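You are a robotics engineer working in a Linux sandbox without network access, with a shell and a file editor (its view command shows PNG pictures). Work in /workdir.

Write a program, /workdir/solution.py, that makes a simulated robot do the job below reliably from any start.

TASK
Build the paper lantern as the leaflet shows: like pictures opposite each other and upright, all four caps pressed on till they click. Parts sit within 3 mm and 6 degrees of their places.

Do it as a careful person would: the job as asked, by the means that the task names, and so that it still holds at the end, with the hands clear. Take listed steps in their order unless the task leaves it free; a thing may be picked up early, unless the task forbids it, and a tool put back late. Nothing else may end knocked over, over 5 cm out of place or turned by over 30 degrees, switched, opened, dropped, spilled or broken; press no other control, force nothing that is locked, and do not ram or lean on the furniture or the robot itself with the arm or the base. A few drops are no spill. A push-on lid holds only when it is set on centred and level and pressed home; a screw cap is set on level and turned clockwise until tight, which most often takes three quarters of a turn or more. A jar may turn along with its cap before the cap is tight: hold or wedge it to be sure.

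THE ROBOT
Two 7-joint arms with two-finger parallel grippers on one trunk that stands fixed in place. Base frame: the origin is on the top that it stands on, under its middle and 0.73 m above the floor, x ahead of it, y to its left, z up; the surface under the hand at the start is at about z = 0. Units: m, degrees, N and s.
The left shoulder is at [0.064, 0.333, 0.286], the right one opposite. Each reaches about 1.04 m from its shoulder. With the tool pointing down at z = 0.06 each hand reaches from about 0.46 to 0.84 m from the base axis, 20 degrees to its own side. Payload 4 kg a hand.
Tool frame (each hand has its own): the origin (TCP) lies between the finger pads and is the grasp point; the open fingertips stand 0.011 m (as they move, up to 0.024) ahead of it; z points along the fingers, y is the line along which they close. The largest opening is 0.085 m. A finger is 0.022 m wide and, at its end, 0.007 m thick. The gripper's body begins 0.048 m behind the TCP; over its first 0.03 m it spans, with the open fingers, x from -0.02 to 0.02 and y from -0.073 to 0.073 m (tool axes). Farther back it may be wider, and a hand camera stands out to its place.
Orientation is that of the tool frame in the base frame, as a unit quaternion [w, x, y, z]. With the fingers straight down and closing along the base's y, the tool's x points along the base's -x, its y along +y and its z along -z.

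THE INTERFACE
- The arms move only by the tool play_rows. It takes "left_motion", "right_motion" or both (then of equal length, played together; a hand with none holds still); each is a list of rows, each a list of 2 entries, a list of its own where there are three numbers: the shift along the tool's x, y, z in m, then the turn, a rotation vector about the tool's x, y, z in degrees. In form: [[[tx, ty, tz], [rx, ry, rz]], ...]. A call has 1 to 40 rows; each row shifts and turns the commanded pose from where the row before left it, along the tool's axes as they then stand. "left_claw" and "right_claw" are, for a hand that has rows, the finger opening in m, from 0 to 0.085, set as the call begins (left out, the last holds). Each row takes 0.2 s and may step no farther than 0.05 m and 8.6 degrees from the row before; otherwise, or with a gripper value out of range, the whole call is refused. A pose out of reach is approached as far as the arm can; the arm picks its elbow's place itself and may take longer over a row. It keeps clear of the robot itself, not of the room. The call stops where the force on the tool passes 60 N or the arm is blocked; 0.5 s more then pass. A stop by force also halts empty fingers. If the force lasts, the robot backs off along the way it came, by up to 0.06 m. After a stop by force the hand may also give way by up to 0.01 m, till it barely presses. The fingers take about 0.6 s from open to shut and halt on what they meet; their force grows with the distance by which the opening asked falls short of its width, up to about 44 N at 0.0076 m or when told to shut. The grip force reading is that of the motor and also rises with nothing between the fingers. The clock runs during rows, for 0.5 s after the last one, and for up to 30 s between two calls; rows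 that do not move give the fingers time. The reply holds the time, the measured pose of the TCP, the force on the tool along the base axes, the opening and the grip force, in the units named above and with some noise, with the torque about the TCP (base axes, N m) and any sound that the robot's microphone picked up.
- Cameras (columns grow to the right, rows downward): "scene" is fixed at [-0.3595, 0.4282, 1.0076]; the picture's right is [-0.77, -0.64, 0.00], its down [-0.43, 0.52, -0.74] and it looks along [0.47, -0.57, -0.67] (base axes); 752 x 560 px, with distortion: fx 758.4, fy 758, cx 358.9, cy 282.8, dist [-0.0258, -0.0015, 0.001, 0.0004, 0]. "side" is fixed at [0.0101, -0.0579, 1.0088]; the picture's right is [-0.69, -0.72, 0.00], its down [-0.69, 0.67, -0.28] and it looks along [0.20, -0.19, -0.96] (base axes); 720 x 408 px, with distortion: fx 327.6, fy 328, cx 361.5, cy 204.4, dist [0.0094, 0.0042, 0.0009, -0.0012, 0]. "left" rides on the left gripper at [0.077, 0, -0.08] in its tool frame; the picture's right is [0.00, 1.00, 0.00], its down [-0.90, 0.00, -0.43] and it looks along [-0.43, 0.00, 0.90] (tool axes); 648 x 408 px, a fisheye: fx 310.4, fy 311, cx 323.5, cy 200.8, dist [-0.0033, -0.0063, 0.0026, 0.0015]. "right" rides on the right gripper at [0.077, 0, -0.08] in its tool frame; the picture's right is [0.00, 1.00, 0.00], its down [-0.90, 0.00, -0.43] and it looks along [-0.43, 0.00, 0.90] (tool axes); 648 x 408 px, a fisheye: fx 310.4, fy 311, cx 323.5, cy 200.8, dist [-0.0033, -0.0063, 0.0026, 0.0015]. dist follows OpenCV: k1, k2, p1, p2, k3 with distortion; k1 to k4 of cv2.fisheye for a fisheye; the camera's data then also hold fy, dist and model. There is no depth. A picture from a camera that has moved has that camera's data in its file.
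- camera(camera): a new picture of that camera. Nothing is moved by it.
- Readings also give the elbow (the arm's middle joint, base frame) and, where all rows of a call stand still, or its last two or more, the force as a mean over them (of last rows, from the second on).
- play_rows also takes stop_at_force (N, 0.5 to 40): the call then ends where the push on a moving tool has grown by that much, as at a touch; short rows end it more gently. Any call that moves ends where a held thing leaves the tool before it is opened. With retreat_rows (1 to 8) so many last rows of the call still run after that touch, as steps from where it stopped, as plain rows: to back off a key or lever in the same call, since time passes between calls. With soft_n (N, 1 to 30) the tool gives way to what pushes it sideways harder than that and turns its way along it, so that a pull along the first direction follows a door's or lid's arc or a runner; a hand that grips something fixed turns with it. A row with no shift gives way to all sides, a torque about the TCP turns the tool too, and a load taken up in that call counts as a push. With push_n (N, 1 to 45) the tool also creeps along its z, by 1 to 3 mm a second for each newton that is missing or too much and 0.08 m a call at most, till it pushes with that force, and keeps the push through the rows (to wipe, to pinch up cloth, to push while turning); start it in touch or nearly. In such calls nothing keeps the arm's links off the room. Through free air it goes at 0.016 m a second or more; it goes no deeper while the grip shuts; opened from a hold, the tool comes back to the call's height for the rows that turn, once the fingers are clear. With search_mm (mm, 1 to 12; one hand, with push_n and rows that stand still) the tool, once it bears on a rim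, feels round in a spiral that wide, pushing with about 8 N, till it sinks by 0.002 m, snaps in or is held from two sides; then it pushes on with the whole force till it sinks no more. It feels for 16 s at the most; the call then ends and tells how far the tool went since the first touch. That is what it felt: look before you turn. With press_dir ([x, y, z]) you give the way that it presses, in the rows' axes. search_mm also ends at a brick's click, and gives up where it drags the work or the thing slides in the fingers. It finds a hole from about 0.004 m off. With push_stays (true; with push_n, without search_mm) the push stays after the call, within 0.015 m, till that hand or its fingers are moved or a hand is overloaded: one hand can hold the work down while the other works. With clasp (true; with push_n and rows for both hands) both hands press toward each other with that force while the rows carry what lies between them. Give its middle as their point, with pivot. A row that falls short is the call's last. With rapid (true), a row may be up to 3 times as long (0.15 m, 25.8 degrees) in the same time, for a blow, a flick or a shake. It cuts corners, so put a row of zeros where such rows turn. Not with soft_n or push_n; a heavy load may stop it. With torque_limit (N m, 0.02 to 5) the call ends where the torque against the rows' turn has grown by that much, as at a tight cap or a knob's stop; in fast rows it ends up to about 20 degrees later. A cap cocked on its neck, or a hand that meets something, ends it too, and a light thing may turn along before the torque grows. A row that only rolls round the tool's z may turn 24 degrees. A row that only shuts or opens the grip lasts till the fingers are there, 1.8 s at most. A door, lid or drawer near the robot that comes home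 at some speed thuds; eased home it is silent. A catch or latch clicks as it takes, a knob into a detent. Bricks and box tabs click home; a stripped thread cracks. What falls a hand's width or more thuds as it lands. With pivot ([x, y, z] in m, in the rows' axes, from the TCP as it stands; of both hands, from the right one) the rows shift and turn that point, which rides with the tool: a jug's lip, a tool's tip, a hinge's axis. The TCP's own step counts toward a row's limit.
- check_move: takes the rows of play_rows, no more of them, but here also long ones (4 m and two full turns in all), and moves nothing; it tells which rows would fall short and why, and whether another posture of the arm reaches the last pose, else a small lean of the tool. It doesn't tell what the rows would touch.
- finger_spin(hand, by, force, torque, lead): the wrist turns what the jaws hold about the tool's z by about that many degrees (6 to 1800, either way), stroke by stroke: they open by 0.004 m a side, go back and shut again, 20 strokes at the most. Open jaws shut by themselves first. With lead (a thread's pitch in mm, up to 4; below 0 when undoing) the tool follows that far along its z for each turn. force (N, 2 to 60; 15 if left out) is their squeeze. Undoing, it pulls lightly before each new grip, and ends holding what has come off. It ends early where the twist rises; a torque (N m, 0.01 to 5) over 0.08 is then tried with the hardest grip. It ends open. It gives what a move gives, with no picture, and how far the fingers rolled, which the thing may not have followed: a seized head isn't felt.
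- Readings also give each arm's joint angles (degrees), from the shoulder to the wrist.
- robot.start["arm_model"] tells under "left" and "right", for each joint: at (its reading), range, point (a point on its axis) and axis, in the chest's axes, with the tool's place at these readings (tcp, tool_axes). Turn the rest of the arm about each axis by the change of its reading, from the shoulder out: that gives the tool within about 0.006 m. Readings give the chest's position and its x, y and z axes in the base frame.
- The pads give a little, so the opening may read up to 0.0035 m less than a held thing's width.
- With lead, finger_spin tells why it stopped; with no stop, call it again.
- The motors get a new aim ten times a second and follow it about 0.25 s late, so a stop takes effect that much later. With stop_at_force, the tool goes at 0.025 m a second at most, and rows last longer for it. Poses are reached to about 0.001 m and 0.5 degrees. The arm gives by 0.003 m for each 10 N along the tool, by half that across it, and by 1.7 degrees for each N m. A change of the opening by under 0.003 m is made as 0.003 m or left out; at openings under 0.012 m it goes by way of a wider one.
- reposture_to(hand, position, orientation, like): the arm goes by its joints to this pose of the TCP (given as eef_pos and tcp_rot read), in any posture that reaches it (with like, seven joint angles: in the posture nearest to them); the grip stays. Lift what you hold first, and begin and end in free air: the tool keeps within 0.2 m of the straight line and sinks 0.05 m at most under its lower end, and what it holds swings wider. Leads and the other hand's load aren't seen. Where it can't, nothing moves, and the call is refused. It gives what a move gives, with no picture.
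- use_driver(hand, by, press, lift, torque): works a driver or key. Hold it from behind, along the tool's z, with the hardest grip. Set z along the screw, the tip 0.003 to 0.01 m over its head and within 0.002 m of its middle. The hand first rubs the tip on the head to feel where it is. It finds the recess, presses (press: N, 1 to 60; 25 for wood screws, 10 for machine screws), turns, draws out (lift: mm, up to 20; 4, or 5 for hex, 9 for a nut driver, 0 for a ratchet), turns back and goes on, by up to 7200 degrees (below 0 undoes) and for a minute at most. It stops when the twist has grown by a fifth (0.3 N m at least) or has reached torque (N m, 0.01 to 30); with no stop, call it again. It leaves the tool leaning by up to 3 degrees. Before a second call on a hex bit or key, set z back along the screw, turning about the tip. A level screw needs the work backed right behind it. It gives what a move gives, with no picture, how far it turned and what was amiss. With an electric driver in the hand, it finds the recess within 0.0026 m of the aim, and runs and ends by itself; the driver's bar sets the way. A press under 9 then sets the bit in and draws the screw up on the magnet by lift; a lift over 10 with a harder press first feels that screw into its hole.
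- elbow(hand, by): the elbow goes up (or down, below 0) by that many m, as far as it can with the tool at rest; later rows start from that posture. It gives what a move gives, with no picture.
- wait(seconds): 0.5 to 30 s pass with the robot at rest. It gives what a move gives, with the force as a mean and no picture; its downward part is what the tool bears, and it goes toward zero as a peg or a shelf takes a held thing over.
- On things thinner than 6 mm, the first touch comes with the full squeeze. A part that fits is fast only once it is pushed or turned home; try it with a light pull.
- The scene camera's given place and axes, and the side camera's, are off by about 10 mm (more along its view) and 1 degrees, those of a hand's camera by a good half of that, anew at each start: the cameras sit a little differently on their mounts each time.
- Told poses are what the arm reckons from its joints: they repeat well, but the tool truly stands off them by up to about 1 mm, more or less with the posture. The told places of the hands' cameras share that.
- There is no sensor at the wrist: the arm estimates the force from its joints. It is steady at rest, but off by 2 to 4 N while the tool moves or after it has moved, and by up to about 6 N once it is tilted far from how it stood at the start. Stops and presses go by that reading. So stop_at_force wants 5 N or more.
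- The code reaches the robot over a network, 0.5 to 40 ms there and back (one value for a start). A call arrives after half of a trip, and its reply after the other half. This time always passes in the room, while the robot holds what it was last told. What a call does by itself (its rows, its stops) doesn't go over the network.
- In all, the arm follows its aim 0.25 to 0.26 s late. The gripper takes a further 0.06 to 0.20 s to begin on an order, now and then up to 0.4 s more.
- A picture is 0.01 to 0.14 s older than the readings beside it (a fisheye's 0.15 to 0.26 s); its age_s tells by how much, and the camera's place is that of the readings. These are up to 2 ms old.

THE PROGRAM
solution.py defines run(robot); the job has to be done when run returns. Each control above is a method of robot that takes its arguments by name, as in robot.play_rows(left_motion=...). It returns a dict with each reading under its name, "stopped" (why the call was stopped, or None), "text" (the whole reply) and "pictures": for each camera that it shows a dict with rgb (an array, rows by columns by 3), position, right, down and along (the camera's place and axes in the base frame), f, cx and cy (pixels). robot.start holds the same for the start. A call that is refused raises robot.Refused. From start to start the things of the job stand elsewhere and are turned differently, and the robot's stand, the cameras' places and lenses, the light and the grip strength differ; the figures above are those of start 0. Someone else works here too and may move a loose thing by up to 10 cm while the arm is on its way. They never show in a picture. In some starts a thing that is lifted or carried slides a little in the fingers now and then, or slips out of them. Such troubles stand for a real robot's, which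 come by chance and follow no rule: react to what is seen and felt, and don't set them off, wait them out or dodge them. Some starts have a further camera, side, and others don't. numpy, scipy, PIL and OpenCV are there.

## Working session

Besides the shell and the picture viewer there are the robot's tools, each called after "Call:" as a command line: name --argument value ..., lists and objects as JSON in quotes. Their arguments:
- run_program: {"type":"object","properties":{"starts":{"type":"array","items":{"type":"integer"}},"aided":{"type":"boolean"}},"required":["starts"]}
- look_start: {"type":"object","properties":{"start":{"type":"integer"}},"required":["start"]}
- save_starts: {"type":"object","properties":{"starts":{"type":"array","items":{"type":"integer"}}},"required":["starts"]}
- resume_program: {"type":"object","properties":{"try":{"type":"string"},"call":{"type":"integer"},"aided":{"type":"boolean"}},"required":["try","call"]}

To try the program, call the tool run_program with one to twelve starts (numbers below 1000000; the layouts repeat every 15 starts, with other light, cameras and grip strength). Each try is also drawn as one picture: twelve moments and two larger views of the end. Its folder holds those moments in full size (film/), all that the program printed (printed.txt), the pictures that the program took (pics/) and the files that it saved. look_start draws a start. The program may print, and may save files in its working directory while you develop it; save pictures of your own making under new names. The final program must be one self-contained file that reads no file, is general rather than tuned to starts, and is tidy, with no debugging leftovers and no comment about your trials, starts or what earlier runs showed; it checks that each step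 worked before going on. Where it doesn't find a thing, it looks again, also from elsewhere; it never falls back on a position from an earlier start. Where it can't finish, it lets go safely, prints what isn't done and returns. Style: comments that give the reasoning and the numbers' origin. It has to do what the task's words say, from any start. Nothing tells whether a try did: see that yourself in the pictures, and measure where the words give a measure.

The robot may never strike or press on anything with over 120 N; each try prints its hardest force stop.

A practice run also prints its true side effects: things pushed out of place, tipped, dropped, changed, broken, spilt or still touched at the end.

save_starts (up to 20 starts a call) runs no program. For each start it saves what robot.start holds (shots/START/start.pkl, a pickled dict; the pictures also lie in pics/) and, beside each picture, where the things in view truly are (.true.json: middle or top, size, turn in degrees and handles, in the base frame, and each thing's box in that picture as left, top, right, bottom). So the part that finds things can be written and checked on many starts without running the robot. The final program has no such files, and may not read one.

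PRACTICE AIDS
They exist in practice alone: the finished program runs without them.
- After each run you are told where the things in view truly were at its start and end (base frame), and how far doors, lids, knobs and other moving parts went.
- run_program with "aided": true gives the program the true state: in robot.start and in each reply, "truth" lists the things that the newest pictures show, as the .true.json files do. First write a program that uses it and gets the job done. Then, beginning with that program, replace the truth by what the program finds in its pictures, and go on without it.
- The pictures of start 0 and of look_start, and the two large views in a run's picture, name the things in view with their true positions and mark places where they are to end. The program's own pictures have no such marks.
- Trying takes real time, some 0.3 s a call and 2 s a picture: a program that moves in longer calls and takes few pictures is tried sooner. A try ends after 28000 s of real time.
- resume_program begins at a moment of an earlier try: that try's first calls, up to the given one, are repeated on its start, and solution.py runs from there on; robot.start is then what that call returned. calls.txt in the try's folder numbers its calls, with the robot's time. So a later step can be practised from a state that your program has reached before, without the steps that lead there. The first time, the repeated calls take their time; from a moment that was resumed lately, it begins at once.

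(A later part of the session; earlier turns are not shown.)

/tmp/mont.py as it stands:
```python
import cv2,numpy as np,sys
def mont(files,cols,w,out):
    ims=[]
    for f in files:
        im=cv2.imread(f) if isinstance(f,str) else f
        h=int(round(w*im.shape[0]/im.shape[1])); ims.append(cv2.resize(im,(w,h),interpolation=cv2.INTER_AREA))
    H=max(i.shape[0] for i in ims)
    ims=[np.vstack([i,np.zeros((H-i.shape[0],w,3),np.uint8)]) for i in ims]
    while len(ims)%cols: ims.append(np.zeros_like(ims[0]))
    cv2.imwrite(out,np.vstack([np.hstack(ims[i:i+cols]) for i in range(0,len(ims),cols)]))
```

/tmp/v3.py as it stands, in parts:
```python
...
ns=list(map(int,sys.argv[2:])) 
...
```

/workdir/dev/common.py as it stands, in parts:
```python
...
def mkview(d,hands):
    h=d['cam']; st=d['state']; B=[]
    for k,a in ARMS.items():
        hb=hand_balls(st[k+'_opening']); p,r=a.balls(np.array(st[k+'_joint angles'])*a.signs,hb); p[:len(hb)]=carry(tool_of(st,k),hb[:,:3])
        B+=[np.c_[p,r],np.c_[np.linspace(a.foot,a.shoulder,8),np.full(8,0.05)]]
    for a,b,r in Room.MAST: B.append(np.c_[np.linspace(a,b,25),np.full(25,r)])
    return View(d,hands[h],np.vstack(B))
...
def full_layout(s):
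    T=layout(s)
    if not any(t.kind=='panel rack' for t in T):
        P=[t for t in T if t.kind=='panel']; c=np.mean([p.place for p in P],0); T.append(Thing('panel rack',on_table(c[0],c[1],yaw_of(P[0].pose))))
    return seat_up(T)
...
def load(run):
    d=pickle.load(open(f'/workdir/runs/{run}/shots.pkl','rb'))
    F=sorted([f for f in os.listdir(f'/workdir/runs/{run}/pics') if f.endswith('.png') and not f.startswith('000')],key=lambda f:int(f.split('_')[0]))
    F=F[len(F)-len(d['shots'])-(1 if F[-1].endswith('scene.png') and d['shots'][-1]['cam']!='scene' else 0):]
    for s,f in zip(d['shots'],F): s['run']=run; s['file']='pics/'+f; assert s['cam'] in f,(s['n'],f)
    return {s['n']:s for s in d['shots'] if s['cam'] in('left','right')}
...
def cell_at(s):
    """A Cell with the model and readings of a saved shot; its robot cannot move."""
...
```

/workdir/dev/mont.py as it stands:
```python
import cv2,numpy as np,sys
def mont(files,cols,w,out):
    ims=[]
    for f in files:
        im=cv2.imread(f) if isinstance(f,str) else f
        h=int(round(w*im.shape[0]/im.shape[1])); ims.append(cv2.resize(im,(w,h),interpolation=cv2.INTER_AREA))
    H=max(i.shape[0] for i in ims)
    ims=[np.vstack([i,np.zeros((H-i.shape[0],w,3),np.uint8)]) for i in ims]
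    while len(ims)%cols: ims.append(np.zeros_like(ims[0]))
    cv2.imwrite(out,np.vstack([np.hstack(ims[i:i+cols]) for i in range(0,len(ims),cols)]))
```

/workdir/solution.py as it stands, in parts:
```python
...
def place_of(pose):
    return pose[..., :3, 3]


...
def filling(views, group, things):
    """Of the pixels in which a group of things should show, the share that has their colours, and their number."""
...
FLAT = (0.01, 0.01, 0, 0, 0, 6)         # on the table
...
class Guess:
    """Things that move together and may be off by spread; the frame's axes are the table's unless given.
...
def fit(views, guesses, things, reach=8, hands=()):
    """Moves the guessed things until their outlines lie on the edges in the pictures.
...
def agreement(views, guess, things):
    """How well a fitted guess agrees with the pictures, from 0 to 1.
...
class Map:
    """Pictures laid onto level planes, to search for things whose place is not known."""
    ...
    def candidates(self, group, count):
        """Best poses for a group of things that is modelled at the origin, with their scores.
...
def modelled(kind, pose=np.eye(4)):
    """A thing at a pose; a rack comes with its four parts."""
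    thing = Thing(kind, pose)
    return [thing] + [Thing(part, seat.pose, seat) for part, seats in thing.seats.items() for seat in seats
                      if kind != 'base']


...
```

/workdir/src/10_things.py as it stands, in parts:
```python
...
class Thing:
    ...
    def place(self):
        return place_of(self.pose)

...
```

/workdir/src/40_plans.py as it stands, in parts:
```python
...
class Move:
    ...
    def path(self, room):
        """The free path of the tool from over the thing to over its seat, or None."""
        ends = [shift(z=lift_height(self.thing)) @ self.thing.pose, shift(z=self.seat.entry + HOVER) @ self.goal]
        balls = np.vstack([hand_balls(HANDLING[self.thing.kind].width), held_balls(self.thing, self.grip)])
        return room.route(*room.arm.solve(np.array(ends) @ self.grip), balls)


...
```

```bash
cd /workdir; cat src/70_job.py; cat dev/trace.py; cat dev/judge.py
```

```text
# --------------------------------------------------------------------------------------- building

# The leaflet's steps: the kind of part, its picture, and which of the base's seats for that kind it takes.
STEPS = [('candle', None, [0]), ('post', None, [0, 1, 2, 3]), ('panel', 'toadstool', [0, 2]), ('panel', 'fir', [1, 3]),
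         ('crown', None, [0]), ('cap', None, [0, 1, 2, 3])]
# How a part may be off between the pads, which leave it free in their own plane only.
IN_HAND = (0.0007, 0.0003, 0.001, 0.5, 1.2, 0.4)
TURNED = (0.001, 0.0003, 0.0005, 0.5, 4, 0.4)       # its height is known by touch
SLID = (0.004, 0.0003, 0.006, 0.7, 6, 0.5)
# Where a part that catches on the rim is tried next, along the tool's x and y. The camera judges x
# less well, as it looks at the part from that side.
RETRIES = [(0, 0), (0, 0), (0.0015, 0), (-0.0015, 0), (0, 0.0012), (0, -0.0012), (0.003, 0), (-0.003, 0)]
PATIENCE = 30       # mishaps after which the job is given up


class Builder:
    def __init__(self, cell):
        self.cell, self.base = cell, cell.base
        self.clicked = []           # caps that were heard to click
        self.silent = []            # caps, once for each press that gave no click
        self.move = None            # the move under way
        self.aim = None             # the tool pose that it is making for
        self.refused_by = []        # hosts that the part in hand would not go into
        self.misses = 0             # how often in a row a part seemed to be out of its place

    def build(self):
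        for _ in range(PATIENCE):
            try:
                self.recover()
                while self.undone():
                    self.advance()
                return self.check_lantern()
            except Trouble as trouble:
                print('Going on after this:', trouble)
                self.note(trouble)
        raise Stuck('too many things went wrong')

    def undone(self):
        """The steps that are not done, each as a name, its loose parts and its free seats."""
        taken, steps = [thing.seat for thing in self.cell.things], []
        for kind, picture, numbers in STEPS:
            seats = [self.base.seats[kind][number] for number in numbers]
            parts = [part for part in self.cell.all(kind) if part.picture == picture]
            placed = [part for part in parts if part.seat in seats]
            if kind == 'cap' and (unpressed := [cap for cap in placed if not cap.built_in]):
                steps.append(('press the caps', unpressed, []))
            if len(placed) < len(seats):
                steps.append((' '.join(filter(None, ('put in', str(len(seats) - len(placed)), picture, kind))),
                              [part for part in parts if part not in placed],
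                              [seat for seat in seats if seat not in taken]))
        return steps

    def advance(self):
        _, parts, seats = self.undone()[0]
        if not parts:
            raise Stuck('a part is missing')
        if not seats:
            return self.press(parts[0])
        for part in self.cell.family(self.base)[1:]:
            part.built_in |= part.kind != 'cap' and part.seat in self.base.seats[part.kind]
        move = self.move = self.choose(parts, seats)
        if move.hand.held is None:
            self.fetch(move)
        self.deliver(move)
        self.move = None
        self.check_part(move)

    # ------------------------------------------------------------------------------ choosing

    def choose(self, parts, seats):
        """The next move: straight into the lantern if there is one, else to where the part can be gripped anew."""
        cell = self.cell
        held = [hand.held for hand in cell.hands if hand.held is not None]
        parts = held or [part for part in parts if part.host is self.base] or parts
        wanted = self.undone()[0][1]
        direct = parts[0] in wanted and self.base not in self.refused_by
        move = best_move(cell.hands, parts, seats) if direct else None
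        move = move or next((move for part in parts for move in self.ways_down(part)
                             if part not in wanted or self.leads_on(move, seats)), None)
        if move is None and (self.refused_by or any(hand.barred for hand in cell.hands)):
            for failures in (self.refused_by, *(hand.barred for hand in cell.hands)):
                failures.clear()
            raise Trouble(f'every way with the {parts[0].kind} has failed once')
        if move is None:
            raise Stuck(f'neither arm can bring the {parts[0].kind} to its place')
        return move

    def ways_down(self, part):
        """Moves that set a part down outside the lantern."""
        seats = (seat for seat in self.cell.spare_seats(part) if seat.host is None or seat.host not in self.refused_by)
        return filter(None, (best_move(self.cell.hands, [part], [seat]) for seat in seats))

    def leads_on(self, move, seats):
        """Whether a part could go on to one of the seats from where a move leaves it."""
        cell, things, there = self.cell, self.cell.things, Thing(move.thing.kind, move.goal, move.seat)
        cell.things = [there if thing is move.thing else thing for thing in things]
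        onward = best_move(cell.hands, [there], seats)
        cell.things = things
        return onward is not None

    # ----------------------------------------------------------------------------- one part

    def fetch(self, move):
        cell, hand, thing, handling = self.cell, move.hand, move.thing, HANDLING[move.thing.kind]
        self.aim = thing.pose @ move.grip
        hand.go(self.aim @ shift(z=-handling.standoff), handling.opening)
        views, group = [hand.steady_look()], cell.family(thing.host or thing)
        score = best_fit(views, group, cell.things, [(group[0].pose, STEADY, 5), (group[0].pose, FLAT, 12)])
        if thing.host:
            ways = [(thing.pose, PLAY.get(thing.kind, FIXED), 5)]
            score = min(score, best_fit(views, [thing], cell.things, ways, thing.pose) + 0.15)
        if score < 0.5 / (1 + 0.5 * self.misses):       # a poor picture must not outweigh a second look for ever
            self.misses += 1
            raise Trouble(f'the {thing.kind} is not where it was')
        self.misses, self.aim = 0, thing.pose @ move.grip
        pick, rise = self.aim, lift_height(thing)
        if not hand.can_follow([pick, shift(z=rise) @ pick]):
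            raise OutOfReach(f'the {hand.side} arm cannot take the {thing.kind} that way')
        path = move.path(hand.room([thing]))
        if path is None or not hand.can_follow([pick, *thinned(np.vstack(path)), move.goal @ move.grip]):
            self.aim = move.goal @ move.grip
            raise OutOfReach(f'the {hand.side} arm cannot bring the {thing.kind} to its place that way')
        hand.settle(pick @ shift(z=-handling.standoff + 0.015))
        if hand.feel(pick, 8):
            raise Trouble(f'the fingers met something on their way to the {thing.kind}')
        hand.settle(pick)
        hand.grasp(thing)
        hand.straight(shift(z=rise) @ hand.tool, 0.015)
        self.look_at_held(hand)

    def look_at_held(self, hand, host=None, touched=False):
        """Corrects how the held part sits in the fingers and, in the same picture, where its host stands.

        The camera sees the plane of the pads edge-on, so a slide and a turn look much alike. They
        are told apart only once the part has touched down, and given a free rein only then, or
        when the picture does not fit at all.
        """
        cell, thing, views = self.cell, hand.held, [hand.steady_look()]
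        pads = hand.tool @ shift(z=0.011)
        frame = pads @ turn('y', np.degrees(np.arctan2(pads[2, 0], pads[2, 2])))
        turns = pads @ turn('y', (-5, 5, -12, 12, -25, 25, -45, 45)) @ inverse(pads)
        if touched:
            ways = [(slide @ thing.pose, TURNED, 12) for slide in (np.eye(4), *turns[:4])]
        else:
            ways = [(thing.pose, IN_HAND, 6)]
            ways += [(slide @ thing.pose, SLID, 12) for slide in (*turns[2:], shift(z=-0.005), shift(z=-0.014))]
        best_fit(views, [thing], cell.things, ways[:1] if thing.kind == 'cap' else ways, frame,
                 *((0.05, 0.9) if touched else (0.25, 0.5)))
        hand.grip = inverse(thing.pose) @ hand.tool
        if host is not None:
            ways = [(host.pose, (0.001, 0.001, 0, 0, 0, 0.5), 6), (host.pose, FLAT, 12)]
            if best_fit(views, cell.family(host), cell.things, ways, bonus=0.25) < 0.35 / (1 + self.misses):
                self.misses += 1
                raise Trouble(f'the {host.kind} is not where it was')

    def deliver(self, move):
        hand, thing, handling = move.hand, move.thing, HANDLING[move.thing.kind]
        self.aim, clicks = move.goal @ hand.grip, self.cell.clicks
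        hand.go(shift(z=move.seat.entry + HOVER) @ self.aim)
        self.put_in(move)
        hand.held, thing.pose, thing.seat = None, move.goal, move.seat
        self.refused_by, self.misses = [], 0
        hand.set_fingers(handling.width + 0.014)
        hand.straight(hand.tool @ shift(z=-handling.standoff), 0.02)
        if thing.kind == 'cap' and thing.host is self.base and self.cell.clicks > clicks:
            self.clicked.append(thing)

    def put_in(self, move):
        """Lowers the held part into its seat until it touches. One that stops at the rim is lifted and tried again.

        A cap is let go just above the bead of its pin, and pressed afterwards.
        """
        hand, thing, seat = move.hand, move.thing, move.seat
        end = 0.003 if thing.kind == 'cap' and seat.host is self.base else -0.004
        for attempt, offset in enumerate(RETRIES):
            self.look_at_held(hand, seat.host, attempt > 0)
            aside = shift(*hand.tool[:2, :2] @ offset)
            hand.settle(aside @ shift(z=seat.entry + 0.011) @ move.goal @ hand.grip)
            hand.feel(aside @ shift(z=end) @ move.goal @ hand.grip, HANDLING[thing.kind].push)
            height = thing.place[2] - move.goal[2, 3]
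            if seat.host is None or height < min(0.7 * seat.entry, 0.02):
                return
            if 0 < height - seat.entry < 0.015:         # the rim came early: the part hangs lower than was thought
                thing.pose, height = shift(z=seat.entry - height) @ thing.pose, seat.entry
                hand.grip = inverse(thing.pose) @ hand.tool
            hand.straight(shift(z=max(0.005, seat.entry + HOVER - height)) @ hand.tool, 0.015)
        self.refused_by.append(seat.host)
        raise Trouble(f'the {thing.kind} does not go into the {seat.host.kind}')

    def press(self, cap):
        """Presses a cap home with the shut fingertips: in a grip it would ride up between the pads.

        A cap clicks at 14 to 21 N and sinks by 1.3 mm as it does. The arm gives about 0.6 mm for each newton.
        """
        cell, top = self.cell, cap.place + (0, 0, CAP_HEIGHT)
        hands = sorted(cell.hands, key=lambda hand: length(place_of(hand.tool) - top))
        hand = next((hand for hand in hands if hand.aim_at(top, fingertips(0) + 0.025, 0)), None)
        if hand is None:
            raise Stuck('neither arm can press a cap')
        tool = hand.tool
        edge = np.clip(-0.05 * tool[2, :2], -0.007, 0.007)      # a leaning hand presses with its lower edge
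        tool[:3, 3] = top - tool[:3, :3] @ (*edge, fingertips(0))
        hand.play([STILL] * 3, 0)
        hand.settle(shift(z=0.016) @ tool)
        clicks, sunk = cell.clicks, 0
        hand.feel(shift(z=0.005) @ tool, 8)
        hand.play([STILL] * 3)
        at_rest = hand.reading('contact_force')[2]
        while sunk < 0.04 and hand.tool[2, 3] > tool[2, 3] - 0.006:
            aim = tool.copy()
            aim[2, 3], sunk = hand.tool[2, 3] - 0.003, sunk + 0.003
            hand.play(rows_through([hand.tool, aim]) + [STILL] * 2)
            if cell.clicks > clicks and cap not in self.clicked:
                self.clicked.append(cap)
            if hand.reading('contact_force')[2] - at_rest > (24 if cap in self.clicked else 38):
                break
        bare = hand.tool[2, 3] < tool[2, 3] - 0.006
        hand.straight(shift(z=sunk + 0.03) @ hand.tool, 0.015)
        self.silent += [cap] * (cap not in self.clicked)
        cap.built_in = cap in self.clicked or self.silent.count(cap) > 2
        if not cap.built_in:
            cell.doubted = cap.place
            if bare:
                cell.lose(cap)
            raise Trouble('the fingers met no cap' if bare else 'a cap did not click')

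    # ------------------------------------------------------------------------------- checks

    def check_part(self, move):
        """Looks at a part that was let go, from above and from its outer side."""
        cell, thing, views = self.cell, move.thing, [move.hand.steady_look()]
        cell.doubted = thing.place
        if thing.host is self.base:
            x, y, _ = thing.middle - self.base.place
            outward = np.degrees(np.arctan2(y, x)) if np.hypot(x, y) > 0.02 else 180
            views += filter(None, [move.hand.view_of(thing.middle, 0.15, 45, outward)])
        checked = [thing.host] * (thing.host is not None) + [thing] * (thing not in self.clicked)
        if not all(cell.verify(views, each) for each in checked):
            raise Trouble(f'the {thing.kind} is not where it was put')
        if move.seat.host is self.base and thing.seat is not move.seat:
            raise Trouble(f'the {thing.kind} does not sit right')
        cell.doubted = None

    def check_lantern(self):
        """Looks at the finished lantern from two corners, and gives what is amiss."""
        cell = self.cell
        views = cell.look_round(self.base.place + (0, 0, 0.1), 0.17, yaw_of(self.base.pose) + np.array([45, 225]), 55)
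        amiss = ['a cap was not heard to click' for cap in cell.all('cap') if cap not in self.clicked]
        for part in cell.family(self.base):
            filled, pixels = filling(views, [part], cell.things)
            if pixels > 400 and filled < 0.4 and part.kind != 'candle':     # the candle stands in the shade
                amiss.append(f'a {part.kind} does not show in its place')
            if part.kind == 'panel' and picture_on(views, part, cell.things) not in (None, part.picture):
                amiss.append(f'the picture opposite a {part.picture} is not the same')
        return amiss

    # ------------------------------------------------------------------------------ mishaps

    def note(self, trouble):
        """Learns from a move that failed: a pose is not tried again, or its place is looked at."""
        if self.move is not None and isinstance(trouble, OutOfReach):
            self.move.hand.barred.append(self.aim)
        elif self.move is not None:
            self.cell.doubted = self.move.thing.middle

    def recover(self):
        """Takes the hand out of the work the way that it came in, and brings the model up to date."""
        cell, move, self.move = self.cell, self.move, None
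        if move is not None:
            hand, handling = move.hand, HANDLING[move.thing.kind]
            if hand.held is None:
                hand.set_fingers(max(hand.reading('opening'), handling.width + 0.014))
            ways_out = [hand.tool @ shift(z=-0.06)] * (hand.held is None) + [shift(z=0.03) @ hand.tool]
            free = hand.room().allows(np.array(ways_out), hand.tool_balls(), 0)
            if free.any():
                hand.straight(ways_out[free.argmax()], 0.015)
        if cell.doubted is not None or cell.lost:
            cell.review(cell.lost[0][0].place if cell.doubted is None else cell.doubted)
            cell.doubted = None

    def put_away(self):
        """Sets down what is still in a hand: in a spare place, or else wherever it touches first."""
        for hand in self.cell.hands:
            try:
                self.refused_by = []
                if hand.held is not None and (move := next(self.ways_down(hand.held), None)):
                    self.deliver(move)
            except Trouble as trouble:
                print('While setting a part down:', trouble)
            if hand.held is not None:
                hand.held = None
                hand.feel(shift(z=-hand.tool[2, 3]) @ hand.tool, 8)
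                hand.set_fingers(hand.reading('opening') + 0.014)
                hand.straight(hand.tool @ shift(z=-0.06))


def run(robot):
    cell, builder = Cell(robot), None
    try:
        cell.survey()
        cell.inspect('post')
        cell.inspect('panel')
        builder = Builder(cell)
        amiss = builder.build()
        print('Not done: ' + ', '.join(amiss) if amiss else 'The lantern is built.')
    except (Trouble, Stuck) as reason:
        print('Cannot finish:', reason)
        print('Not done:', ', '.join(step[0] for step in builder.undone()) if builder else 'all steps')
    try:
        if builder:
            builder.put_away()
        for hand in cell.hands:
            hand.park()
    except Trouble as trouble:
        print('The hands could not be taken clear:', trouble)


# ===== development tracing =====
import pickle as _pk, time as _tm, sys as _sys
np.set_printoptions(precision=3, suppress=True, linewidth=220)
_LOG = {'shots': [], 'truth': None, 't0': _tm.time(), 'log': open('log.txt', 'w')}
def _wrap(cls, name, after):
    f = getattr(cls, name)
    def g(*a, **k):
        r = f(*a, **k); after(r, *a, **k); return r
    setattr(cls, name, g)
class _Spy:
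    def __init__(s, r): s.r = r; s.start = r.start; s.Refused = r.Refused; s.n = 0; s.last = r.start
    def __getattr__(s, name):
        def f(**k):
            s.n += 1
            try: r = getattr(s.r, name)(**k)
            except s.r.Refused as e: print('  REFUSED', name, e); raise
            if r.get('truth'): _LOG['truth'] = r['truth']
            if name == 'camera':
                d = dict(r['pictures'][k['camera']]); cell = _LOG.get('cell')
                d.update(cam=k['camera'], truth=r.get('truth'), n=s.n, state={a: b for a, b in s.last.items() if a not in ('pictures', 'truth', 'text')},
                         tag='/'.join(_sys._getframe(i).f_code.co_name for i in (3, 4)),
                         things=[(t.kind, t.pose.copy(), t.picture, cell.things.index(t.host) if t.host in cell.things else None) for t in cell.things], mounts=[h.mount.copy() for h in cell.hands],
                         held=[None if h.held is None else cell.things.index(h.held) for h in cell.hands])
                d.pop('rgb'); d['file'] = 'pics/%03d_%s.png' % (s.n, k['camera']); _LOG['shots'].append(d)
            elif name == 'check_move':
                if 'every row is in reach' not in r['text']: print('  [%d] CHECK' % s.n, r['text'][:420].replace('\n', ' | '), 'joints', s.last[list(k)[0].split('_')[0] + '_joint angles'])
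            else:
                s.last = r
                h = k.get('hand') or list(k)[0].split('_')[0]
                if h in ('left', 'right'):
                    rows = k.get(h + '_motion') or []; tot = np.sum([x[0] for x in rows], 0) * 1e3 if rows else ''
                    T = next(x for x in _LOG['cell'].hands if x.side == h); _LOG['cell'].readings = r
                    print(s.n, '%.1f' % r['time_s'], h[0], '<'.join(_sys._getframe(i).f_code.co_name for i in range(3, 8) if _sys._getframe(i).f_code.co_name[0] != '<' and _sys._getframe(i).f_code.co_name != 'play'), len(rows), np.round(tot, 1) if rows else '', k.get(h + '_claw', ''), '->', r[h + '_eef_pos'], 'lean %.1f yaw %.1f' % (lean_of(T.tool), yaw_of(T.tool)),
                          'F', r[h + '_contact_force'], 'op', r[h + '_opening'], r[h + '_grasp_force'], 'q', np.round(r[h + '_joint angles']).astype(int).tolist(), r['stopped'] or '', file=_LOG['log'])
                ex = [l[:110] for l in r['text'].split('\n') if not l.startswith(('left_', 'right_', 'chest', 'time_s', 'stopped', 'head pan')) and 'joints allow a turn' not in l]
                if r['stopped'] or ex:
                    h = k.get('hand') or list(k)[0].split('_')[0]
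                    print('  [%d] t=%.1f %s' % (s.n, r['time_s'], name), (r['stopped'] or '')[:60], ex, r[h + '_eef_pos'], 'F', r[h + '_contact_force'], r[h + '_opening'], r[h + '_grasp_force'])
            return r
        return f
_wrap(Cell, '__init__', lambda r, s, robot: _LOG.update(cell=s))
_NAMES = {'base': 'base', 'candle': 'candle', 'post': 'grooved', 'panel': ' panel', 'crown': 'crown', 'cap': 'cap', 'leaflet': 'leaflet', 'panel rack': 'panel rack'}
def _vs(t):
    L = [x for x in _LOG['truth'] or [] if _NAMES.get(t.kind, '?') in x['name']]
    if not L: return ''
    x = min(L, key=lambda x: length(np.array(x['centre']) - t.middle))
    per = {'base': 90, 'crown': 90, 'post': 360, 'leaflet': 360, 'cap': 1, 'candle': 1}.get(t.kind, 180)
    return 'err %s %.1f t%s %s' % (((t.middle - x['centre']) * 1e3).round(1), wrap(yaw_of(t.pose) - x['yaw'], per), x['tilt'], x['name'].split()[0] if t.kind == 'panel' else '')
_best_fit = best_fit
def best_fit(views, group, things, ways, *a, **k):
    old = group[0].middle, group[0].pose
    r = _best_fit(views, group, things, ways, *a, **k)
    who = _sys._getframe(1).f_code.co_name
    if who in ('verify', 'try_at'): who = next(n for n in (_sys._getframe(i).f_code.co_name for i in (2, 3, 4)) if n[0] != '<')
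    print('    [%d] %s %s(%d) %.2f by %s %.1f %s' % (_LOG['spy'].n, who, group[0].kind, len(group), r, ((group[0].middle - old[0]) * 1e3).round(1), apart(old[1], group[0].pose)[1], _vs(group[0])))
    return r
_best = best_move
def best_move(*a, **k):
    t = _tm.process_time(); m = _best(*a, **k)
    if m and _sys._getframe(1).f_code.co_name != 'leads_on': print('MOVE [%d] t=%.0f %s %s %s cost %.0f lean %.0f/%.0f cpu %.1f' % (_LOG['spy'].n, _LOG['spy'].last['time_s'], m.hand.side, m.thing.kind, m.thing.place, m.cost, lean_of(m.thing.pose @ m.grip), lean_of(m.goal @ m.grip), _tm.process_time() - t))
    return m
def _after_cal(r, s, views):
    for h in s.hands: m = step_between(np.eye(4), h.mount); print('  mount', h.side, m[:3] * 1e3, np.degrees(m[3:]))
_wrap(Cell, 'calibrate', _after_cal)
_run = run
def run(robot):
    _LOG['spy'] = _Spy(robot)
    try: _run(_LOG['spy'])
    finally:
        _LOG['log'].close(); _pk.dump(dict(shots=_LOG['shots'], truth=_LOG['truth']), open('shots.pkl', 'wb'))
        for x in _LOG['spy'].r.camera(camera='scene').get('truth') or []:
            print('END', x['name'], x['centre'], x['yaw'], x['tilt'])
        print('real time %.0f s, cpu %.0f s' % (_tm.time() - _LOG['t0'], _tm.process_time())); print(' ' * 3000)
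"""Summarise a run folder from the END lines (aided) and the notable trace lines."""
import sys,glob,re,ast,numpy as np
def judge(E):
    B=[e for e in E if e[0]=='lantern base']
    if not B: return 'no truth'
    c,yaw=np.array(B[0][1]),np.radians(B[0][2]); R=np.array([[np.cos(yaw),np.sin(yaw)],[-np.sin(yaw),np.cos(yaw)]]); bad=[]; pics={}
    for n,p,y,t in E:
        l=R@(np.array(p[:2])-c[:2]); a=np.sort(np.abs(l)); z=p[2]
        want={'battery candle':(0,0,.052),'grooved post':(.058,.058,.097),'toadstool panel':(0,.058,.091),'fir panel':(0,.058,.091),'crown frame':(0,0,.163),'post cap':(.058,.058,.180)}.get(n)
        if not want: continue
        if np.hypot(*(a-want[:2]))>0.003 or abs(z-want[2])>0.0021 or t>4: bad.append((n,p,y,t))
        elif 'panel' in n: pics.setdefault(n,[]).append(l)
        elif n=='grooved post':
            d=(np.degrees(np.arctan2(-l[1],-l[0]))+B[0][2]-45-y+180)%360-180
            if abs(d)>6: bad.append(('post yaw',round(d)))
    for n,L in pics.items():
        if len(L)==2 and np.linalg.norm(L[0]+L[1])>0.01: bad.append((n,'not opposite'))
    return 'OK' if not bad else 'BAD %d %s'%(len(bad),bad[:2])
for d in sorted(glob.glob('/workdir/runs/%s_*'%sys.argv[1]),key=lambda d:int(d.split('start')[-1])):
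    L=open(d+'/printed.txt').read().split('\n'); E=[]
    for l in L:
        m=re.match(r'END (.*) (\[.*\]) (\S+) (\S+)',l)
        if m: E.append((m[1],ast.literal_eval(m[2]),float(m[3]),float(m[4])))
    print('==',d.split('/')[-1],judge(E),[l for l in L if l.startswith('real')])
    for l in L:
        if l.startswith(('Going','Not fin','Cannot','Not done','A ','The ','While','Trace','  REFUSED','NOTE')) or 'CHECK' in l or 'Error' in l or ('heard' in l and 'snap' not in l) or 'left the tool' in l or 'PRESS False' in l: print('   ',l[:int(sys.argv[2]) if len(sys.argv)>2 else 200])
```

```bash
cd /workdir; cat dev/common.py; cat /tmp/v3.py; python dev/judge.py 019 160 | head -70
```

```text
import sys,pickle,json,glob,time,os; sys.path.insert(0,'/workdir'); sys.path.insert(0,'/workdir/dev')
from solution import *
from mont import mont
np.set_printoptions(precision=3,suppress=True,linewidth=200)
NAMES={'lantern base':'base','battery candle':'candle','grooved post':'post','toadstool panel':'panel','fir panel':'panel','crown frame':'crown','post cap':'cap','panel rack':'panel rack','paper lantern leaflet':'leaflet'}
def truth_things(L,racks=True):
    T=[]
    for t in L:
        k=NAMES.get(t['name'])
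        if not k: continue
        c=t['centre']; th=Thing(k,on_table(c[0],c[1],t['yaw'],c[2]-t['size'][2]/2 if k in('post','panel') or c[2]>0.04 and k!='leaflet' else 0))
        if k=='panel': th.picture=t['name'].split()[0]
        T.append(th)
    P=[t for t in T if t.kind=='post']
    if racks and len(P)==4:
        xy=np.array([p.place[:2] for p in P]); d=np.linalg.svd(xy-xy.mean(0))[2][0]
        T.append(Thing('post rack',on_table(*xy.mean(0),np.degrees(np.arctan2(d[1],d[0])))))
    return T
def seat_up(T):
    for t in T:
        R=[r for r in T if r.kind==t.kind+' rack']
        if R: t.seat=Seat(R[0],inverse(R[0].pose)@t.pose,SEATS[R[0].kind][t.kind][1])
    return T
def layout(s):
    seen={}
    files=[f for ss in range(s%15,60,15) for f in glob.glob(f'/workdir/shots/{ss}/pics/*.true.json')]
    L=[t for f in files for t in json.load(open(f))['things']]
    for f in glob.glob('/workdir/dev/extra_truth/%d_*.json'%(s%15)): L+=json.load(open(f))
    for t in L:
        if not any(k[0]==t['name'] and np.linalg.norm(np.array(k[1])-t['centre'])<0.01 for k in seen): seen[(t['name'],tuple(t['centre']))]=t
    return truth_things(list(seen.values()))
def draw(view,things,scale=2,im=None,col=(255,0,255)):
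    if im is None: im=cv2.resize(view.rgb,None,fx=scale,fy=scale,interpolation=cv2.INTER_CUBIC)[:,:,::-1].copy()
    for th in things:
        for s in th.solids:
            P=carry(th.pose,s.points); eye=place_of(view.pose); d=unit(P.mean(0)-eye); a=unit(np.cross(d,[0.3,0.5,0.8])); b=np.cross(d,a)
            r=P-eye; z=r@d
            if z.min()<=0.001: continue
            h=ConvexHull(np.c_[r@a/z,r@b/z]).vertices
            for i,j in zip(h,np.roll(h,1)):
                uv=view.pixels(np.linspace(P[i],P[j],8)); cv2.polylines(im,[np.int32(((uv+.5)*scale-.5)*16)],False,col,1,cv2.LINE_AA,4)
    return im
_m=pickle.load(open('/workdir/shots/0/start.pkl','rb'))
ARMS={k:Arm(_m['arm_model'][k],np.array(_m['chest position'])) for k in('left','right')}
class FakeHand:
    def __init__(s): s.mount=np.eye(4); s.doubt=0.007
def tool_of(st,h):
    w,x,y,z=st[h+'_tcp_rot']; T=shift(*st[h+'_eef_pos']); T[:3,:3]=Rotation.from_quat([x,y,z,w]).as_matrix(); return T
def mkview(d,hands):
    h=d['cam']; st=d['state']; B=[]
    for k,a in ARMS.items():
        hb=hand_balls(st[k+'_opening']); p,r=a.balls(np.array(st[k+'_joint angles'])*a.signs,hb); p[:len(hb)]=carry(tool_of(st,k),hb[:,:3])
        B+=[np.c_[p,r],np.c_[np.linspace(a.foot,a.shoulder,8),np.full(8,0.05)]]
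    for a,b,r in Room.MAST: B.append(np.c_[np.linspace(a,b,25),np.full(25,r)])
    return View(d,hands[h],np.vstack(B))
def classim(v):
    C={'table':(255,128,0),'brown':(0,0,255),'orange':(0,200,255),'wood':(0,255,0),'white':(255,0,255)}
    im=sum(v.colour(k)[...,None]/255*np.array(c) for k,c in C.items())
    return np.uint8(np.clip(im,0,255)*(0.3+0.7*v.clear[...,None]/255))
def full_layout(s):
    T=layout(s)
    if not any(t.kind=='panel rack' for t in T):
        P=[t for t in T if t.kind=='panel']; c=np.mean([p.place for p in P],0); T.append(Thing('panel rack',on_table(c[0],c[1],yaw_of(P[0].pose))))
    return seat_up(T)
PARK={'left':np.array([70,5,0,75,0,100,0.]),'right':np.array([-70,5,0,75,0,100,0.])}

class PlanHand:
    def __init__(s,side,T): s.side=side; s.arm=ARMS[side]; s.T=T; s.held=None; s.avoids=lambda t:False
    def room(s,without=(),planning=True):
        o='left' if s.side=='right' else 'right'; P={'left':np.array([75,5,0,75,0,100,0.]),'right':np.array([-75,5,0,75,0,100,0.])}
        return Room(s.arm,[t for t in s.T if t not in without],ARMS[o],P[o])
def load(run):
    d=pickle.load(open(f'/workdir/runs/{run}/shots.pkl','rb'))
    F=sorted([f for f in os.listdir(f'/workdir/runs/{run}/pics') if f.endswith('.png') and not f.startswith('000')],key=lambda f:int(f.split('_')[0]))
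    F=F[len(F)-len(d['shots'])-(1 if F[-1].endswith('scene.png') and d['shots'][-1]['cam']!='scene' else 0):]
    for s,f in zip(d['shots'],F): s['run']=run; s['file']='pics/'+f; assert s['cam'] in f,(s['n'],f)
    return {s['n']:s for s in d['shots'] if s['cam'] in('left','right')}
def shot(s):
    H={k:FakeHand() for k in('left','right')}
    for k,m in zip(H,s['mounts']): H[k].mount=m.copy(); H[k].doubt=0.003
    d=dict(s); d['rgb']=cv2.imread(f"/workdir/runs/{s['run']}/{s['file']}")[:,:,::-1].copy()
    T=[]
    for k,p,pic,host in s['things']: t=Thing(k,p.copy()); t.picture=pic; T.append(t)
    for t,x in zip(T,s['things']):
        if x[3] is not None: t.seat=Seat(T[x[3]],inverse(T[x[3]].pose)@t.pose,0.014)
    return mkview(d,H),T
def dots(view,group,things,im,scale=2):
    p,n,c=outline(view,group,things)
    if len(p):
        off,st=edges(view,p,n,c,3); met=((st>0.2)&(np.abs(off)<1.3)).any(1)
        for uv,m in zip(view.pixels(p),met): cv2.circle(im,tuple(np.int32((uv+.5)*scale-.5).tolist()),1,(0,255,0) if m else (0,0,255),-1)
    return im
def cell_at(s):
    """A Cell with the model and readings of a saved shot; its robot cannot move."""
    class R: pass
    r=R(); r.start=dict(_m); r.start.update(s['state']); r.Refused=RuntimeError
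    c=Cell(r); v,T=shot(s); c.things=T
    for h,m,k in zip(c.hands,s['mounts'],s['held']):
        h.mount=m.copy(); h.doubt=0.003
        if k is not None: h.held=T[k]; h.grip=inverse(T[k].pose)@h.tool
    for t in T:
        if t.host is not None: t.seat=c.seat_of(t) or t.seat
    g=np.array([(x,y) for x in np.arange(0.1,0.6,0.02) for y in np.arange(-0.6,0.6,0.02)]); c.spots=g[np.argsort(length(g-(0.4,0)))]
    return c
import sys; sys.path.insert(0,'/workdir/dev')
from common import *
S=load(sys.argv[1]); ims=[]
ns=list(map(int,sys.argv[2:])) 
if ns[0]<0: ns=list(S)[-ns[0]-1:][:ns[1]]
for n in ns:
    v,T=shot(S[n]); im=v.rgb[:,:,::-1].copy()
    if T: im=dots(v,T,T,im,1)
    cv2.putText(im,'%d %s'%(n,S[n]['tag'].split('/')[-1]),(5,25),0,0.7,(0,255,255),2); ims.append(im)
while len(ims)%3: ims.append(ims[0]*0)
cv2.imwrite('/tmp/v.png',np.vstack([np.hstack(ims[i:i+3]) for i in range(0,len(ims),3)]))
== 019_start16 BAD 1 [('post cap', [0.099, 0.167, 0.011], 59.0, 0.0)] ['real time 544 s, cpu 102 s']
      [528] CHECK right hand would fall short: row 21, 22, 23 (row 21: the arm would meet the robot's body; short by 0.012 m and 1.0 degrees; no clear posture reach
      [529] CHECK right hand would fall short: row 21, 22, 23 (row 21: the arm would meet the robot's body; short by 0.01 m and 1.0 degrees; no clear posture reache
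    Going on after this: the cap is not where it was
    Cannot finish: neither arm can bring the cap to its place
    Not done: put in 1 cap
== 019_start19 BAD 14 [('battery candle', [-0.049, -0.154, 0.036], 4.0, 0.0), ('grooved post', [0.178, -0.407, 0.095], -61.0, 0.0)] ['real time 163 s, cpu 44 s']
    Cannot finish: could not tell the panels apart
    Not done: all steps
== 019_start22 BAD 14 [('battery candle', [0.1, 0.238, 0.036], 103.0, 0.0), ('grooved post', [0.273, -0.106, 0.095], -104.0, 0.0)] ['real time 200 s, cpu 67 s']
    Cannot finish: not found: crown, candle, cap
    Not done: all steps
== 019_start23 OK ['real time 578 s, cpu 107 s']
      [291] CHECK right hand would fall short: row 16, 17, 18, 19, 20, 21, 22 (row 16: the arm would meet the robot's body; short by 0.005 m and 0.0 degrees; no cle
      [292] CHECK right hand would fall short: row 16, 17, 18, 19, 20, 21, 22 (row 16: the arm would meet the robot's body; short by 0.006 m and 1.0 degrees; no cle
    Going on after this: the base is not where it was
    The lantern is built.
== 019_start25 BAD 1 [('post cap', [0.258, -0.308, 0.011], 138.0, 0.0)] ['real time 677 s, cpu 179 s']
    Going on after this: the cap is not where it was
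    Going on after this: the cap is not where it was
    Going on after this: the cap is not where it was
    Going on after this: the cap is not where it was
    Going on after this: the cap does not sit right
    Cannot finish: neither arm can bring the cap to its place
    Not done: put in 2 cap
```

```bash
cd /workdir; grep -v "^END" runs/019_start16/printed.txt | awk '/\[52[0-9]\]/{p=1} p' | cut -c1-200 | head -90; grep "^END" runs/019_start16/printed.txt
```

```text
    [527] best_fit base(11) 0.73 by [ 0.4 -0.   0. ] 0.3 err [ 0.5 -0.8  0.1] -0.6 t0 
    [527] best_fit crown(1) 0.81 by [ 0.  0. -0.] 0.0 err [-0.5  0.2  0.1] 0.4 t0 
MOVE [527] t=706 left cap [ 0.142 -0.409  0.   ] cost 61 lean 30/30 cpu 1.7
  [528] CHECK right hand would fall short: row 21, 22, 23 (row 21: the arm would meet the robot's body; short by 0.012 m and 1.0 degrees; no clear posture reaches the last pose from here) joints [76.9
  [529] CHECK right hand would fall short: row 21, 22, 23 (row 21: the arm would meet the robot's body; short by 0.01 m and 1.0 degrees; no clear posture reaches the last pose from here) joints [76.9,
    [538] fetch cap(1) 0.00 by [-0.  0.  0.] 0.0 err [  93.  -220.3    0. ] 0.0 t0 
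Going on after this: the cap is not where it was
    [560] best_fit post rack(1) 0.71 by [-0.  1.  0.] 0.3 
    [560] best_fit cap(1) 0.83 by [0.4 0.  0. ] 0.0 err [ 0.1 -0.3  0. ] -0.3 t0 
    [560] best_fit cap(1) 0.00 by [0. 0. 0.] 0.0 err [  93.  -220.3    0. ] 0.0 t0 
    [560] best_fit cap(1) 0.69 by [144.3 212.6 161.3] 115.1 err [237.3  -7.7 161.3] 0.0 t0 
    [560] best_fit cap(1) 0.71 by [ 4.9 -2.3 -6.4] 180.0 err [242.2 -10.  154.9] 0.1 t0 
    [560] best_fit cap(1) 0.80 by [  -9.6  -33.3 -154.9] 173.3 err [232.5 -43.3   0. ] -0.2 t0 
    [560] best_fit cap(1) 0.85 by [ 6.7 -0.3  0. ] 180.0 err [239.3 -43.6   0. ] -0.2 t0 
    [560] best_fit cap(1) 0.60 by [ 10.3 111.2 143.1] 177.7 err [ 172.5 -112.4  143.1] 0.0 t0 
    [560] best_fit cap(1) 0.73 by [-11.1  -0.7   1.6] 180.0 err [ 161.4 -113.1  144.7] 0.1 t0 
    [575] best_fit cap(1) 0.83 by [-0.1  0.1 -0. ] 0.0 err [239.2 -43.4   0. ] -0.2 t0 
    [575] best_fit cap(1) 0.00 by [-8.9  2.7  0. ] 180.0 err [230.3 -40.7   0. ] -0.2 t0 
MOVE [575] t=788 right cap [0.09  0.031 0.   ] cost 31 lean 15/15 cpu 1.8
    [579] fetch cap(1) 0.81 by [-0.4 -0.4  0. ] 0.0 err [-0.2  0.   0. ] -0.2 t0 
    [594] look_at_held cap(1) 0.94 by [-0.1 -0.1  0.1] 0.1 err [-0.4  0.  -0.4] -0.2 t0 
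    [598] look_at_held cap(1) 0.94 by [-0.1 -0.   0.4] 0.0 err [0.3 0.1 0.5] 0.4 t0 
    [598] look_at_held base(11) 0.74 by [ 0.2 -0.   0. ] 0.0 err [ 0.7 -0.8  0.1] -0.6 t0 
    [608] best_fit base(12) 0.74 by [-0.4 -0.1  0. ] 0.1 err [ 0.2 -1.   0.1] -0.5 t0 
    [608] best_fit cap(1) 0.69 by [ 0. -0.  0.] 0.0 err [-0.5 -0.1 -2. ] -0.5 t0 
  [618] t=835.9 play_rows  ['heard: snap'] [0.2038, -0.125, 0.2151] F [-1.7, 0.7, 16.3] 0.0 33.3
MOVE [621] t=839 left cap [ 0.127 -0.008  0.   ] cost 11 lean 0/0 cpu 0.9
    [629] fetch cap(1) 0.82 by [-0.1  0.   0. ] 0.0 err [0.7 0.6 0. ] 0.3 t0 
    [644] look_at_held cap(1) 0.92 by [0.2 0.1 0.6] 0.1 err [0.8 0.5 0.4] 0.3 t0 
    [648] look_at_held cap(1) 0.65 by [-0.  -0.   0.1] 0.0 err [0.7 0.5 0.8] 0.2 t0 
    [648] look_at_held base(12) 0.75 by [0.4 0.6 0. ] 0.1 err [ 0.6 -0.3  0.1] -0.5 t0 
    [661] best_fit base(13) 0.78 by [-0.   0.1  0. ] 0.0 err [ 0.6 -0.3  0.1] -0.5 t0 
    [661] best_fit cap(1) 0.80 by [0. 0. 0.] 0.0 err [ 0.3 -0.1 -2. ] 0.5 t0 
  [676] t=903.5 play_rows  ['heard: snap'] [0.3494, -0.2005, 0.2148] F [0.0, 0.2, 16.5] 0.0 32.7
MOVE [680] t=908 left cap [ 0.049 -0.189  0.   ] cost 1 lean 0/0 cpu 0.6
    [684] fetch cap(1) 0.85 by [-0.   0.3  0. ] 0.0 err [ 0.1 -0.   0. ] -0.3 t0 
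    [699] look_at_held cap(1) 0.93 by [0.4 0.2 0.8] 0.1 err [0.4 0.4 0.6] -0.3 t0 
    [703] look_at_held cap(1) 0.84 by [ 0.   0.  -0.1] 0.0 err [0.3 0.3 0.8] 0.2 t0 
    [703] look_at_held base(13) 0.81 by [0.7 0.4 0. ] 0.1 err [1.3 0.1 0.1] -0.4 t0 
    [716] best_fit base(14) 0.80 by [-0.2 -0.3  0. ] 0.1 err [ 1.1 -0.2  0.1] -0.4 t0 
    [716] best_fit cap(1) 0.60 by [0. 0. 0.] 0.0 err [ 0.5 -0.1 -2. ] -0.4 t0 
  [731] t=954.4 play_rows  ['heard: snap'] [0.2395, -0.2362, 0.2151] F [1.3, 0.0, 17.8] 0.0 33.0
Cannot finish: neither arm can bring the cap to its place
Not done: put in 1 cap
real time 544 s, cpu 102 s
                                                                                                                                                                                                        
END lantern base [0.276, -0.162, 0.013] -162.0 0
END battery candle [0.276, -0.163, 0.052] -86.0 0
END grooved post [0.314, -0.089, 0.097] -161.0 0
END grooved post [0.239, -0.235, 0.097] 17.0 0
END grooved post [0.203, -0.125, 0.097] -70.0 0
END grooved post [0.349, -0.2, 0.097] 108.0 0
END toadstool panel [0.259, -0.106, 0.091] -162.0 0
END fir panel [0.332, -0.145, 0.091] -73.0 0
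END toadstool panel [0.294, -0.217, 0.091] -163.0 0
END fir panel [0.221, -0.18, 0.091] -72.0 0
END crown frame [0.277, -0.163, 0.163] 107.0 0
END post cap [0.349, -0.2, 0.18] -157.0 0
END post cap [0.099, 0.167, 0.011] 59.0 0
END post cap [0.203, -0.125, 0.18] -144.0 0
END post cap [0.239, -0.235, 0.18] -101.0 0
```

```bash
cd /workdir; grep -n "cap" runs/019_start16/printed.txt | head -14 | cut -c1-170; python - <<'E'
import sys; sys.path.insert(0,'dev')
from common import *
S=load('019_start16'); print([(n,s['tag'].split('/')[-1]) for n,s in S.items()][:30])
print([(t.kind,t.place.round(3).tolist()) for t in full_layout(1) if t.kind not in('post','panel')])
E
```

```text
93:MOVE [527] t=706 left cap [ 0.142 -0.409  0.   ] cost 61 lean 30/30 cpu 1.7
96:    [538] fetch cap(1) 0.00 by [-0.  0.  0.] 0.0 err [  93.  -220.3    0. ] 0.0 t0 
97:Going on after this: the cap is not where it was
99:    [560] best_fit cap(1) 0.83 by [0.4 0.  0. ] 0.0 err [ 0.1 -0.3  0. ] -0.3 t0 
100:    [560] best_fit cap(1) 0.00 by [0. 0. 0.] 0.0 err [  93.  -220.3    0. ] 0.0 t0 
101:    [560] best_fit cap(1) 0.69 by [144.3 212.6 161.3] 115.1 err [237.3  -7.7 161.3] 0.0 t0 
102:    [560] best_fit cap(1) 0.71 by [ 4.9 -2.3 -6.4] 180.0 err [242.2 -10.  154.9] 0.1 t0 
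103:    [560] best_fit cap(1) 0.80 by [  -9.6  -33.3 -154.9] 173.3 err [232.5 -43.3   0. ] -0.2 t0 
104:    [560] best_fit cap(1) 0.85 by [ 6.7 -0.3  0. ] 180.0 err [239.3 -43.6   0. ] -0.2 t0 
105:    [560] best_fit cap(1) 0.60 by [ 10.3 111.2 143.1] 177.7 err [ 172.5 -112.4  143.1] 0.0 t0 
106:    [560] best_fit cap(1) 0.73 by [-11.1  -0.7   1.6] 180.0 err [ 161.4 -113.1  144.7] 0.1 t0 
107:    [575] best_fit cap(1) 0.83 by [-0.1  0.1 -0. ] 0.0 err [239.2 -43.4   0. ] -0.2 t0 
108:    [575] best_fit cap(1) 0.00 by [-8.9  2.7  0. ] 180.0 err [230.3 -40.7   0. ] -0.2 t0 
109:MOVE [575] t=788 right cap [0.09  0.031 0.   ] cost 31 lean 15/15 cpu 1.8
[(13, 'sweep'), (18, 'sweep'), (22, 'sweep'), (26, 'sweep'), (31, 'sweep'), (36, 'sweep'), (40, 'sweep'), (44, 'sweep'), (48, 'view_of'), (52, 'view_of'), (56, 'view_of'), (60, 'view_of'), (64, 'view_of'), (71, 'view_of'), (79, 'view_of'), (86, 'view_of'), (90, 'view_of'), (94, 'view_of'), (98, 'view_of'), (105, 'view_of'), (113, 'view_of'), (117, 'view_of'), (121, 'view_of'), (128, 'view_of'), (136, 'fetch'), (151, 'look_at_held'), (155, 'look_at_held'), (164, 'check_part'), (171, 'view_of'), (180, 'fetch')]
[('base', [0.276, -0.162, 0.0]), ('candle', [0.104, -0.151, 0.0]), ('crown', [0.094, -0.49, 0.0]), ('cap', [0.126, -0.009, 0.0]), ('cap', [0.099, 0.167, 0.0]), ('cap', [0.09, 0.031, 0.0]), ('cap', [0.049, -0.189, 0.0]), ('leaflet', [0.515, -0.074, 0.0]), ('post rack', [0.31, -0.396, 0.0]), ('panel rack', [0.274, 0.139, 0.0])]
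```

```bash
cd /workdir; cat /tmp/es2.py; cat > /tmp/s16.py <<'E'
import sys; sys.path.insert(0,'/workdir/dev')
from common import *
import solution
run=sys.argv[1]
S=load(run); ns=[n for n,s in S.items()]
first=[n for n in ns if S[n]['tag'].endswith('fetch')]
last=max(n for n in ns if not first or n<first[0])
c=cell_at(S[last]); H={h.side:h for h in c.hands}
views=[]
for n in ns[:int(sys.argv[2])]:
    d=dict(S[n]); d['rgb']=cv2.imread(f"/workdir/runs/{run}/{d['file']}")[:,:,::-1].copy(); views.append(mkview(d,H))
print([(t.kind,t.place.round(3).tolist()) for t in c.things if t.kind=='cap'])
c.things=[t for t in c.things if t.kind!='cap']
M=Map(views,c.things,(0.3,0),0.9,0.004)
for pose,score in M.candidates(modelled('cap'),9):
    g=modelled('cap',pose); gu=fit(views,[Guess(g,FLAT)],c.things+g,10)
    print(place_of(pose),'%.2f'%score,g[0].place,gu.points,'%.2f'%gu.share,np.round(filling(views,g,c.things+g),2),'%.2f'%agreement(views,gu,c.things+g))
E
OPENBLAS_NUM_THREADS=1 python /tmp/s16.py 019_start16 20; python /tmp/v3.py 019_start16 13 18 22 26 31 36 40 44 48
```

```text
import sys; sys.path.insert(0,'/workdir/dev')
from common import *
rng=np.random.default_rng(int(sys.argv[1]))
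runs=[d.split('/')[-1] for d in sorted(glob.glob('/workdir/runs/01[5-9]_*'))]
seen=set(); R=[]
for r in runs[::-1]:
    if r.split('start')[1] not in seen and os.path.exists(f'/workdir/runs/{r}/shots.pkl'): seen.add(r.split('start')[1]); R.append(r)
for run in R[int(sys.argv[1])%2::2]:
    try: S=load(run)
    except Exception as e: continue
    sh=[s for s in S.values() if 'sweep' in s['tag']][:8]
    if len(sh)<6: continue
    H={k:FakeHand() for k in('left','right')}; last=list(S.values())[-1]['mounts']; V=[]
    err={k:(last[i]@inverse(nudge(rng.normal(size=6)*(0.005,0.005,0.007,0.012,0.012,0.012))) if 'start22' not in run else np.eye(4)) for i,k in enumerate(H)}
    for s in sh:
        d=dict(s); d['rgb']=cv2.imread(f"/workdir/runs/{run}/{s['file']}")[:,:,::-1].copy(); v=mkview(d,H); v.told=v.told@err[s['cam']]; V.append(v)
    tr=[x for s in sh for x in s['truth'] or []]
    c=Cell.__new__(Cell); c.things=[]; c.hands=list(H.values()); t0=time.process_time()
    c.level_cameras(V)
    for k in PERIODS: c.search(k,1,V)
    out=''
    for k in PERIODS:
        if not c.all(k): out+=' NO-'+k; continue
        th=c.all(k)[0]; g=fit(V,[Guess(c.family(th),(0,)*6)],c.things,4); a=agreement(V,g,c.things)
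        if k=='post rack': th=c.all('post')[0]
        L=[length(np.array(x['centre'])-th.middle)*1e3 for x in tr if NAMES.get(x['name'])==th.kind]
        out+=' | %s %.2f %s'%(k[:6],a,'%.0f'%min(L) if L else '-')
    print(run,out,'%.0fs'%(time.process_time()-t0),flush=True)
[('cap', [0.09, 0.031, 0.0]), ('cap', [0.127, -0.008, 0.0]), ('cap', [0.049, -0.189, 0.0]), ('cap', [0.142, -0.409, 0.0])]
[ 0.128 -0.008  0.   ] 0.87 [ 0.127 -0.008  0.   ] 213 0.99 [   0.8 2848. ] 0.79
[0.1   0.164 0.   ] 0.85 [0.099 0.167 0.   ] 103 1.00 [   0.7 1011.2] 0.69
[ 0.048 -0.188  0.   ] 0.83 [ 0.049 -0.189  0.   ] 212 1.00 [   0.81 3343.25] 0.81
[0.092 0.032 0.   ] 0.81 [0.09  0.031 0.   ] 163 1.00 [   0.81 2064.75] 0.81
[ 0.148 -0.408  0.   ] 0.57 [ 0.142 -0.41   0.   ] 33 0.88 [   0.93 2527.  ] 0.81
[ 0.184 -0.12   0.   ] 0.52 [ 0.186 -0.121  0.   ] 10 0.80 [  0.07 656.  ] 0.05
[ 0.18  -0.532  0.   ] 0.51 [ 0.175 -0.536  0.   ] 64 0.77 [   0.68 1152.94] 0.52
[ 0.064 -0.424  0.   ] 0.51 [ 0.065 -0.43  -0.   ] 11 0.91 [  0.82 692.64] 0.72
[ 0.044 -0.464  0.   ] 0.50 [ 0.037 -0.459  0.   ] 9 0.33 [  0.86 577.  ] 0.45
```

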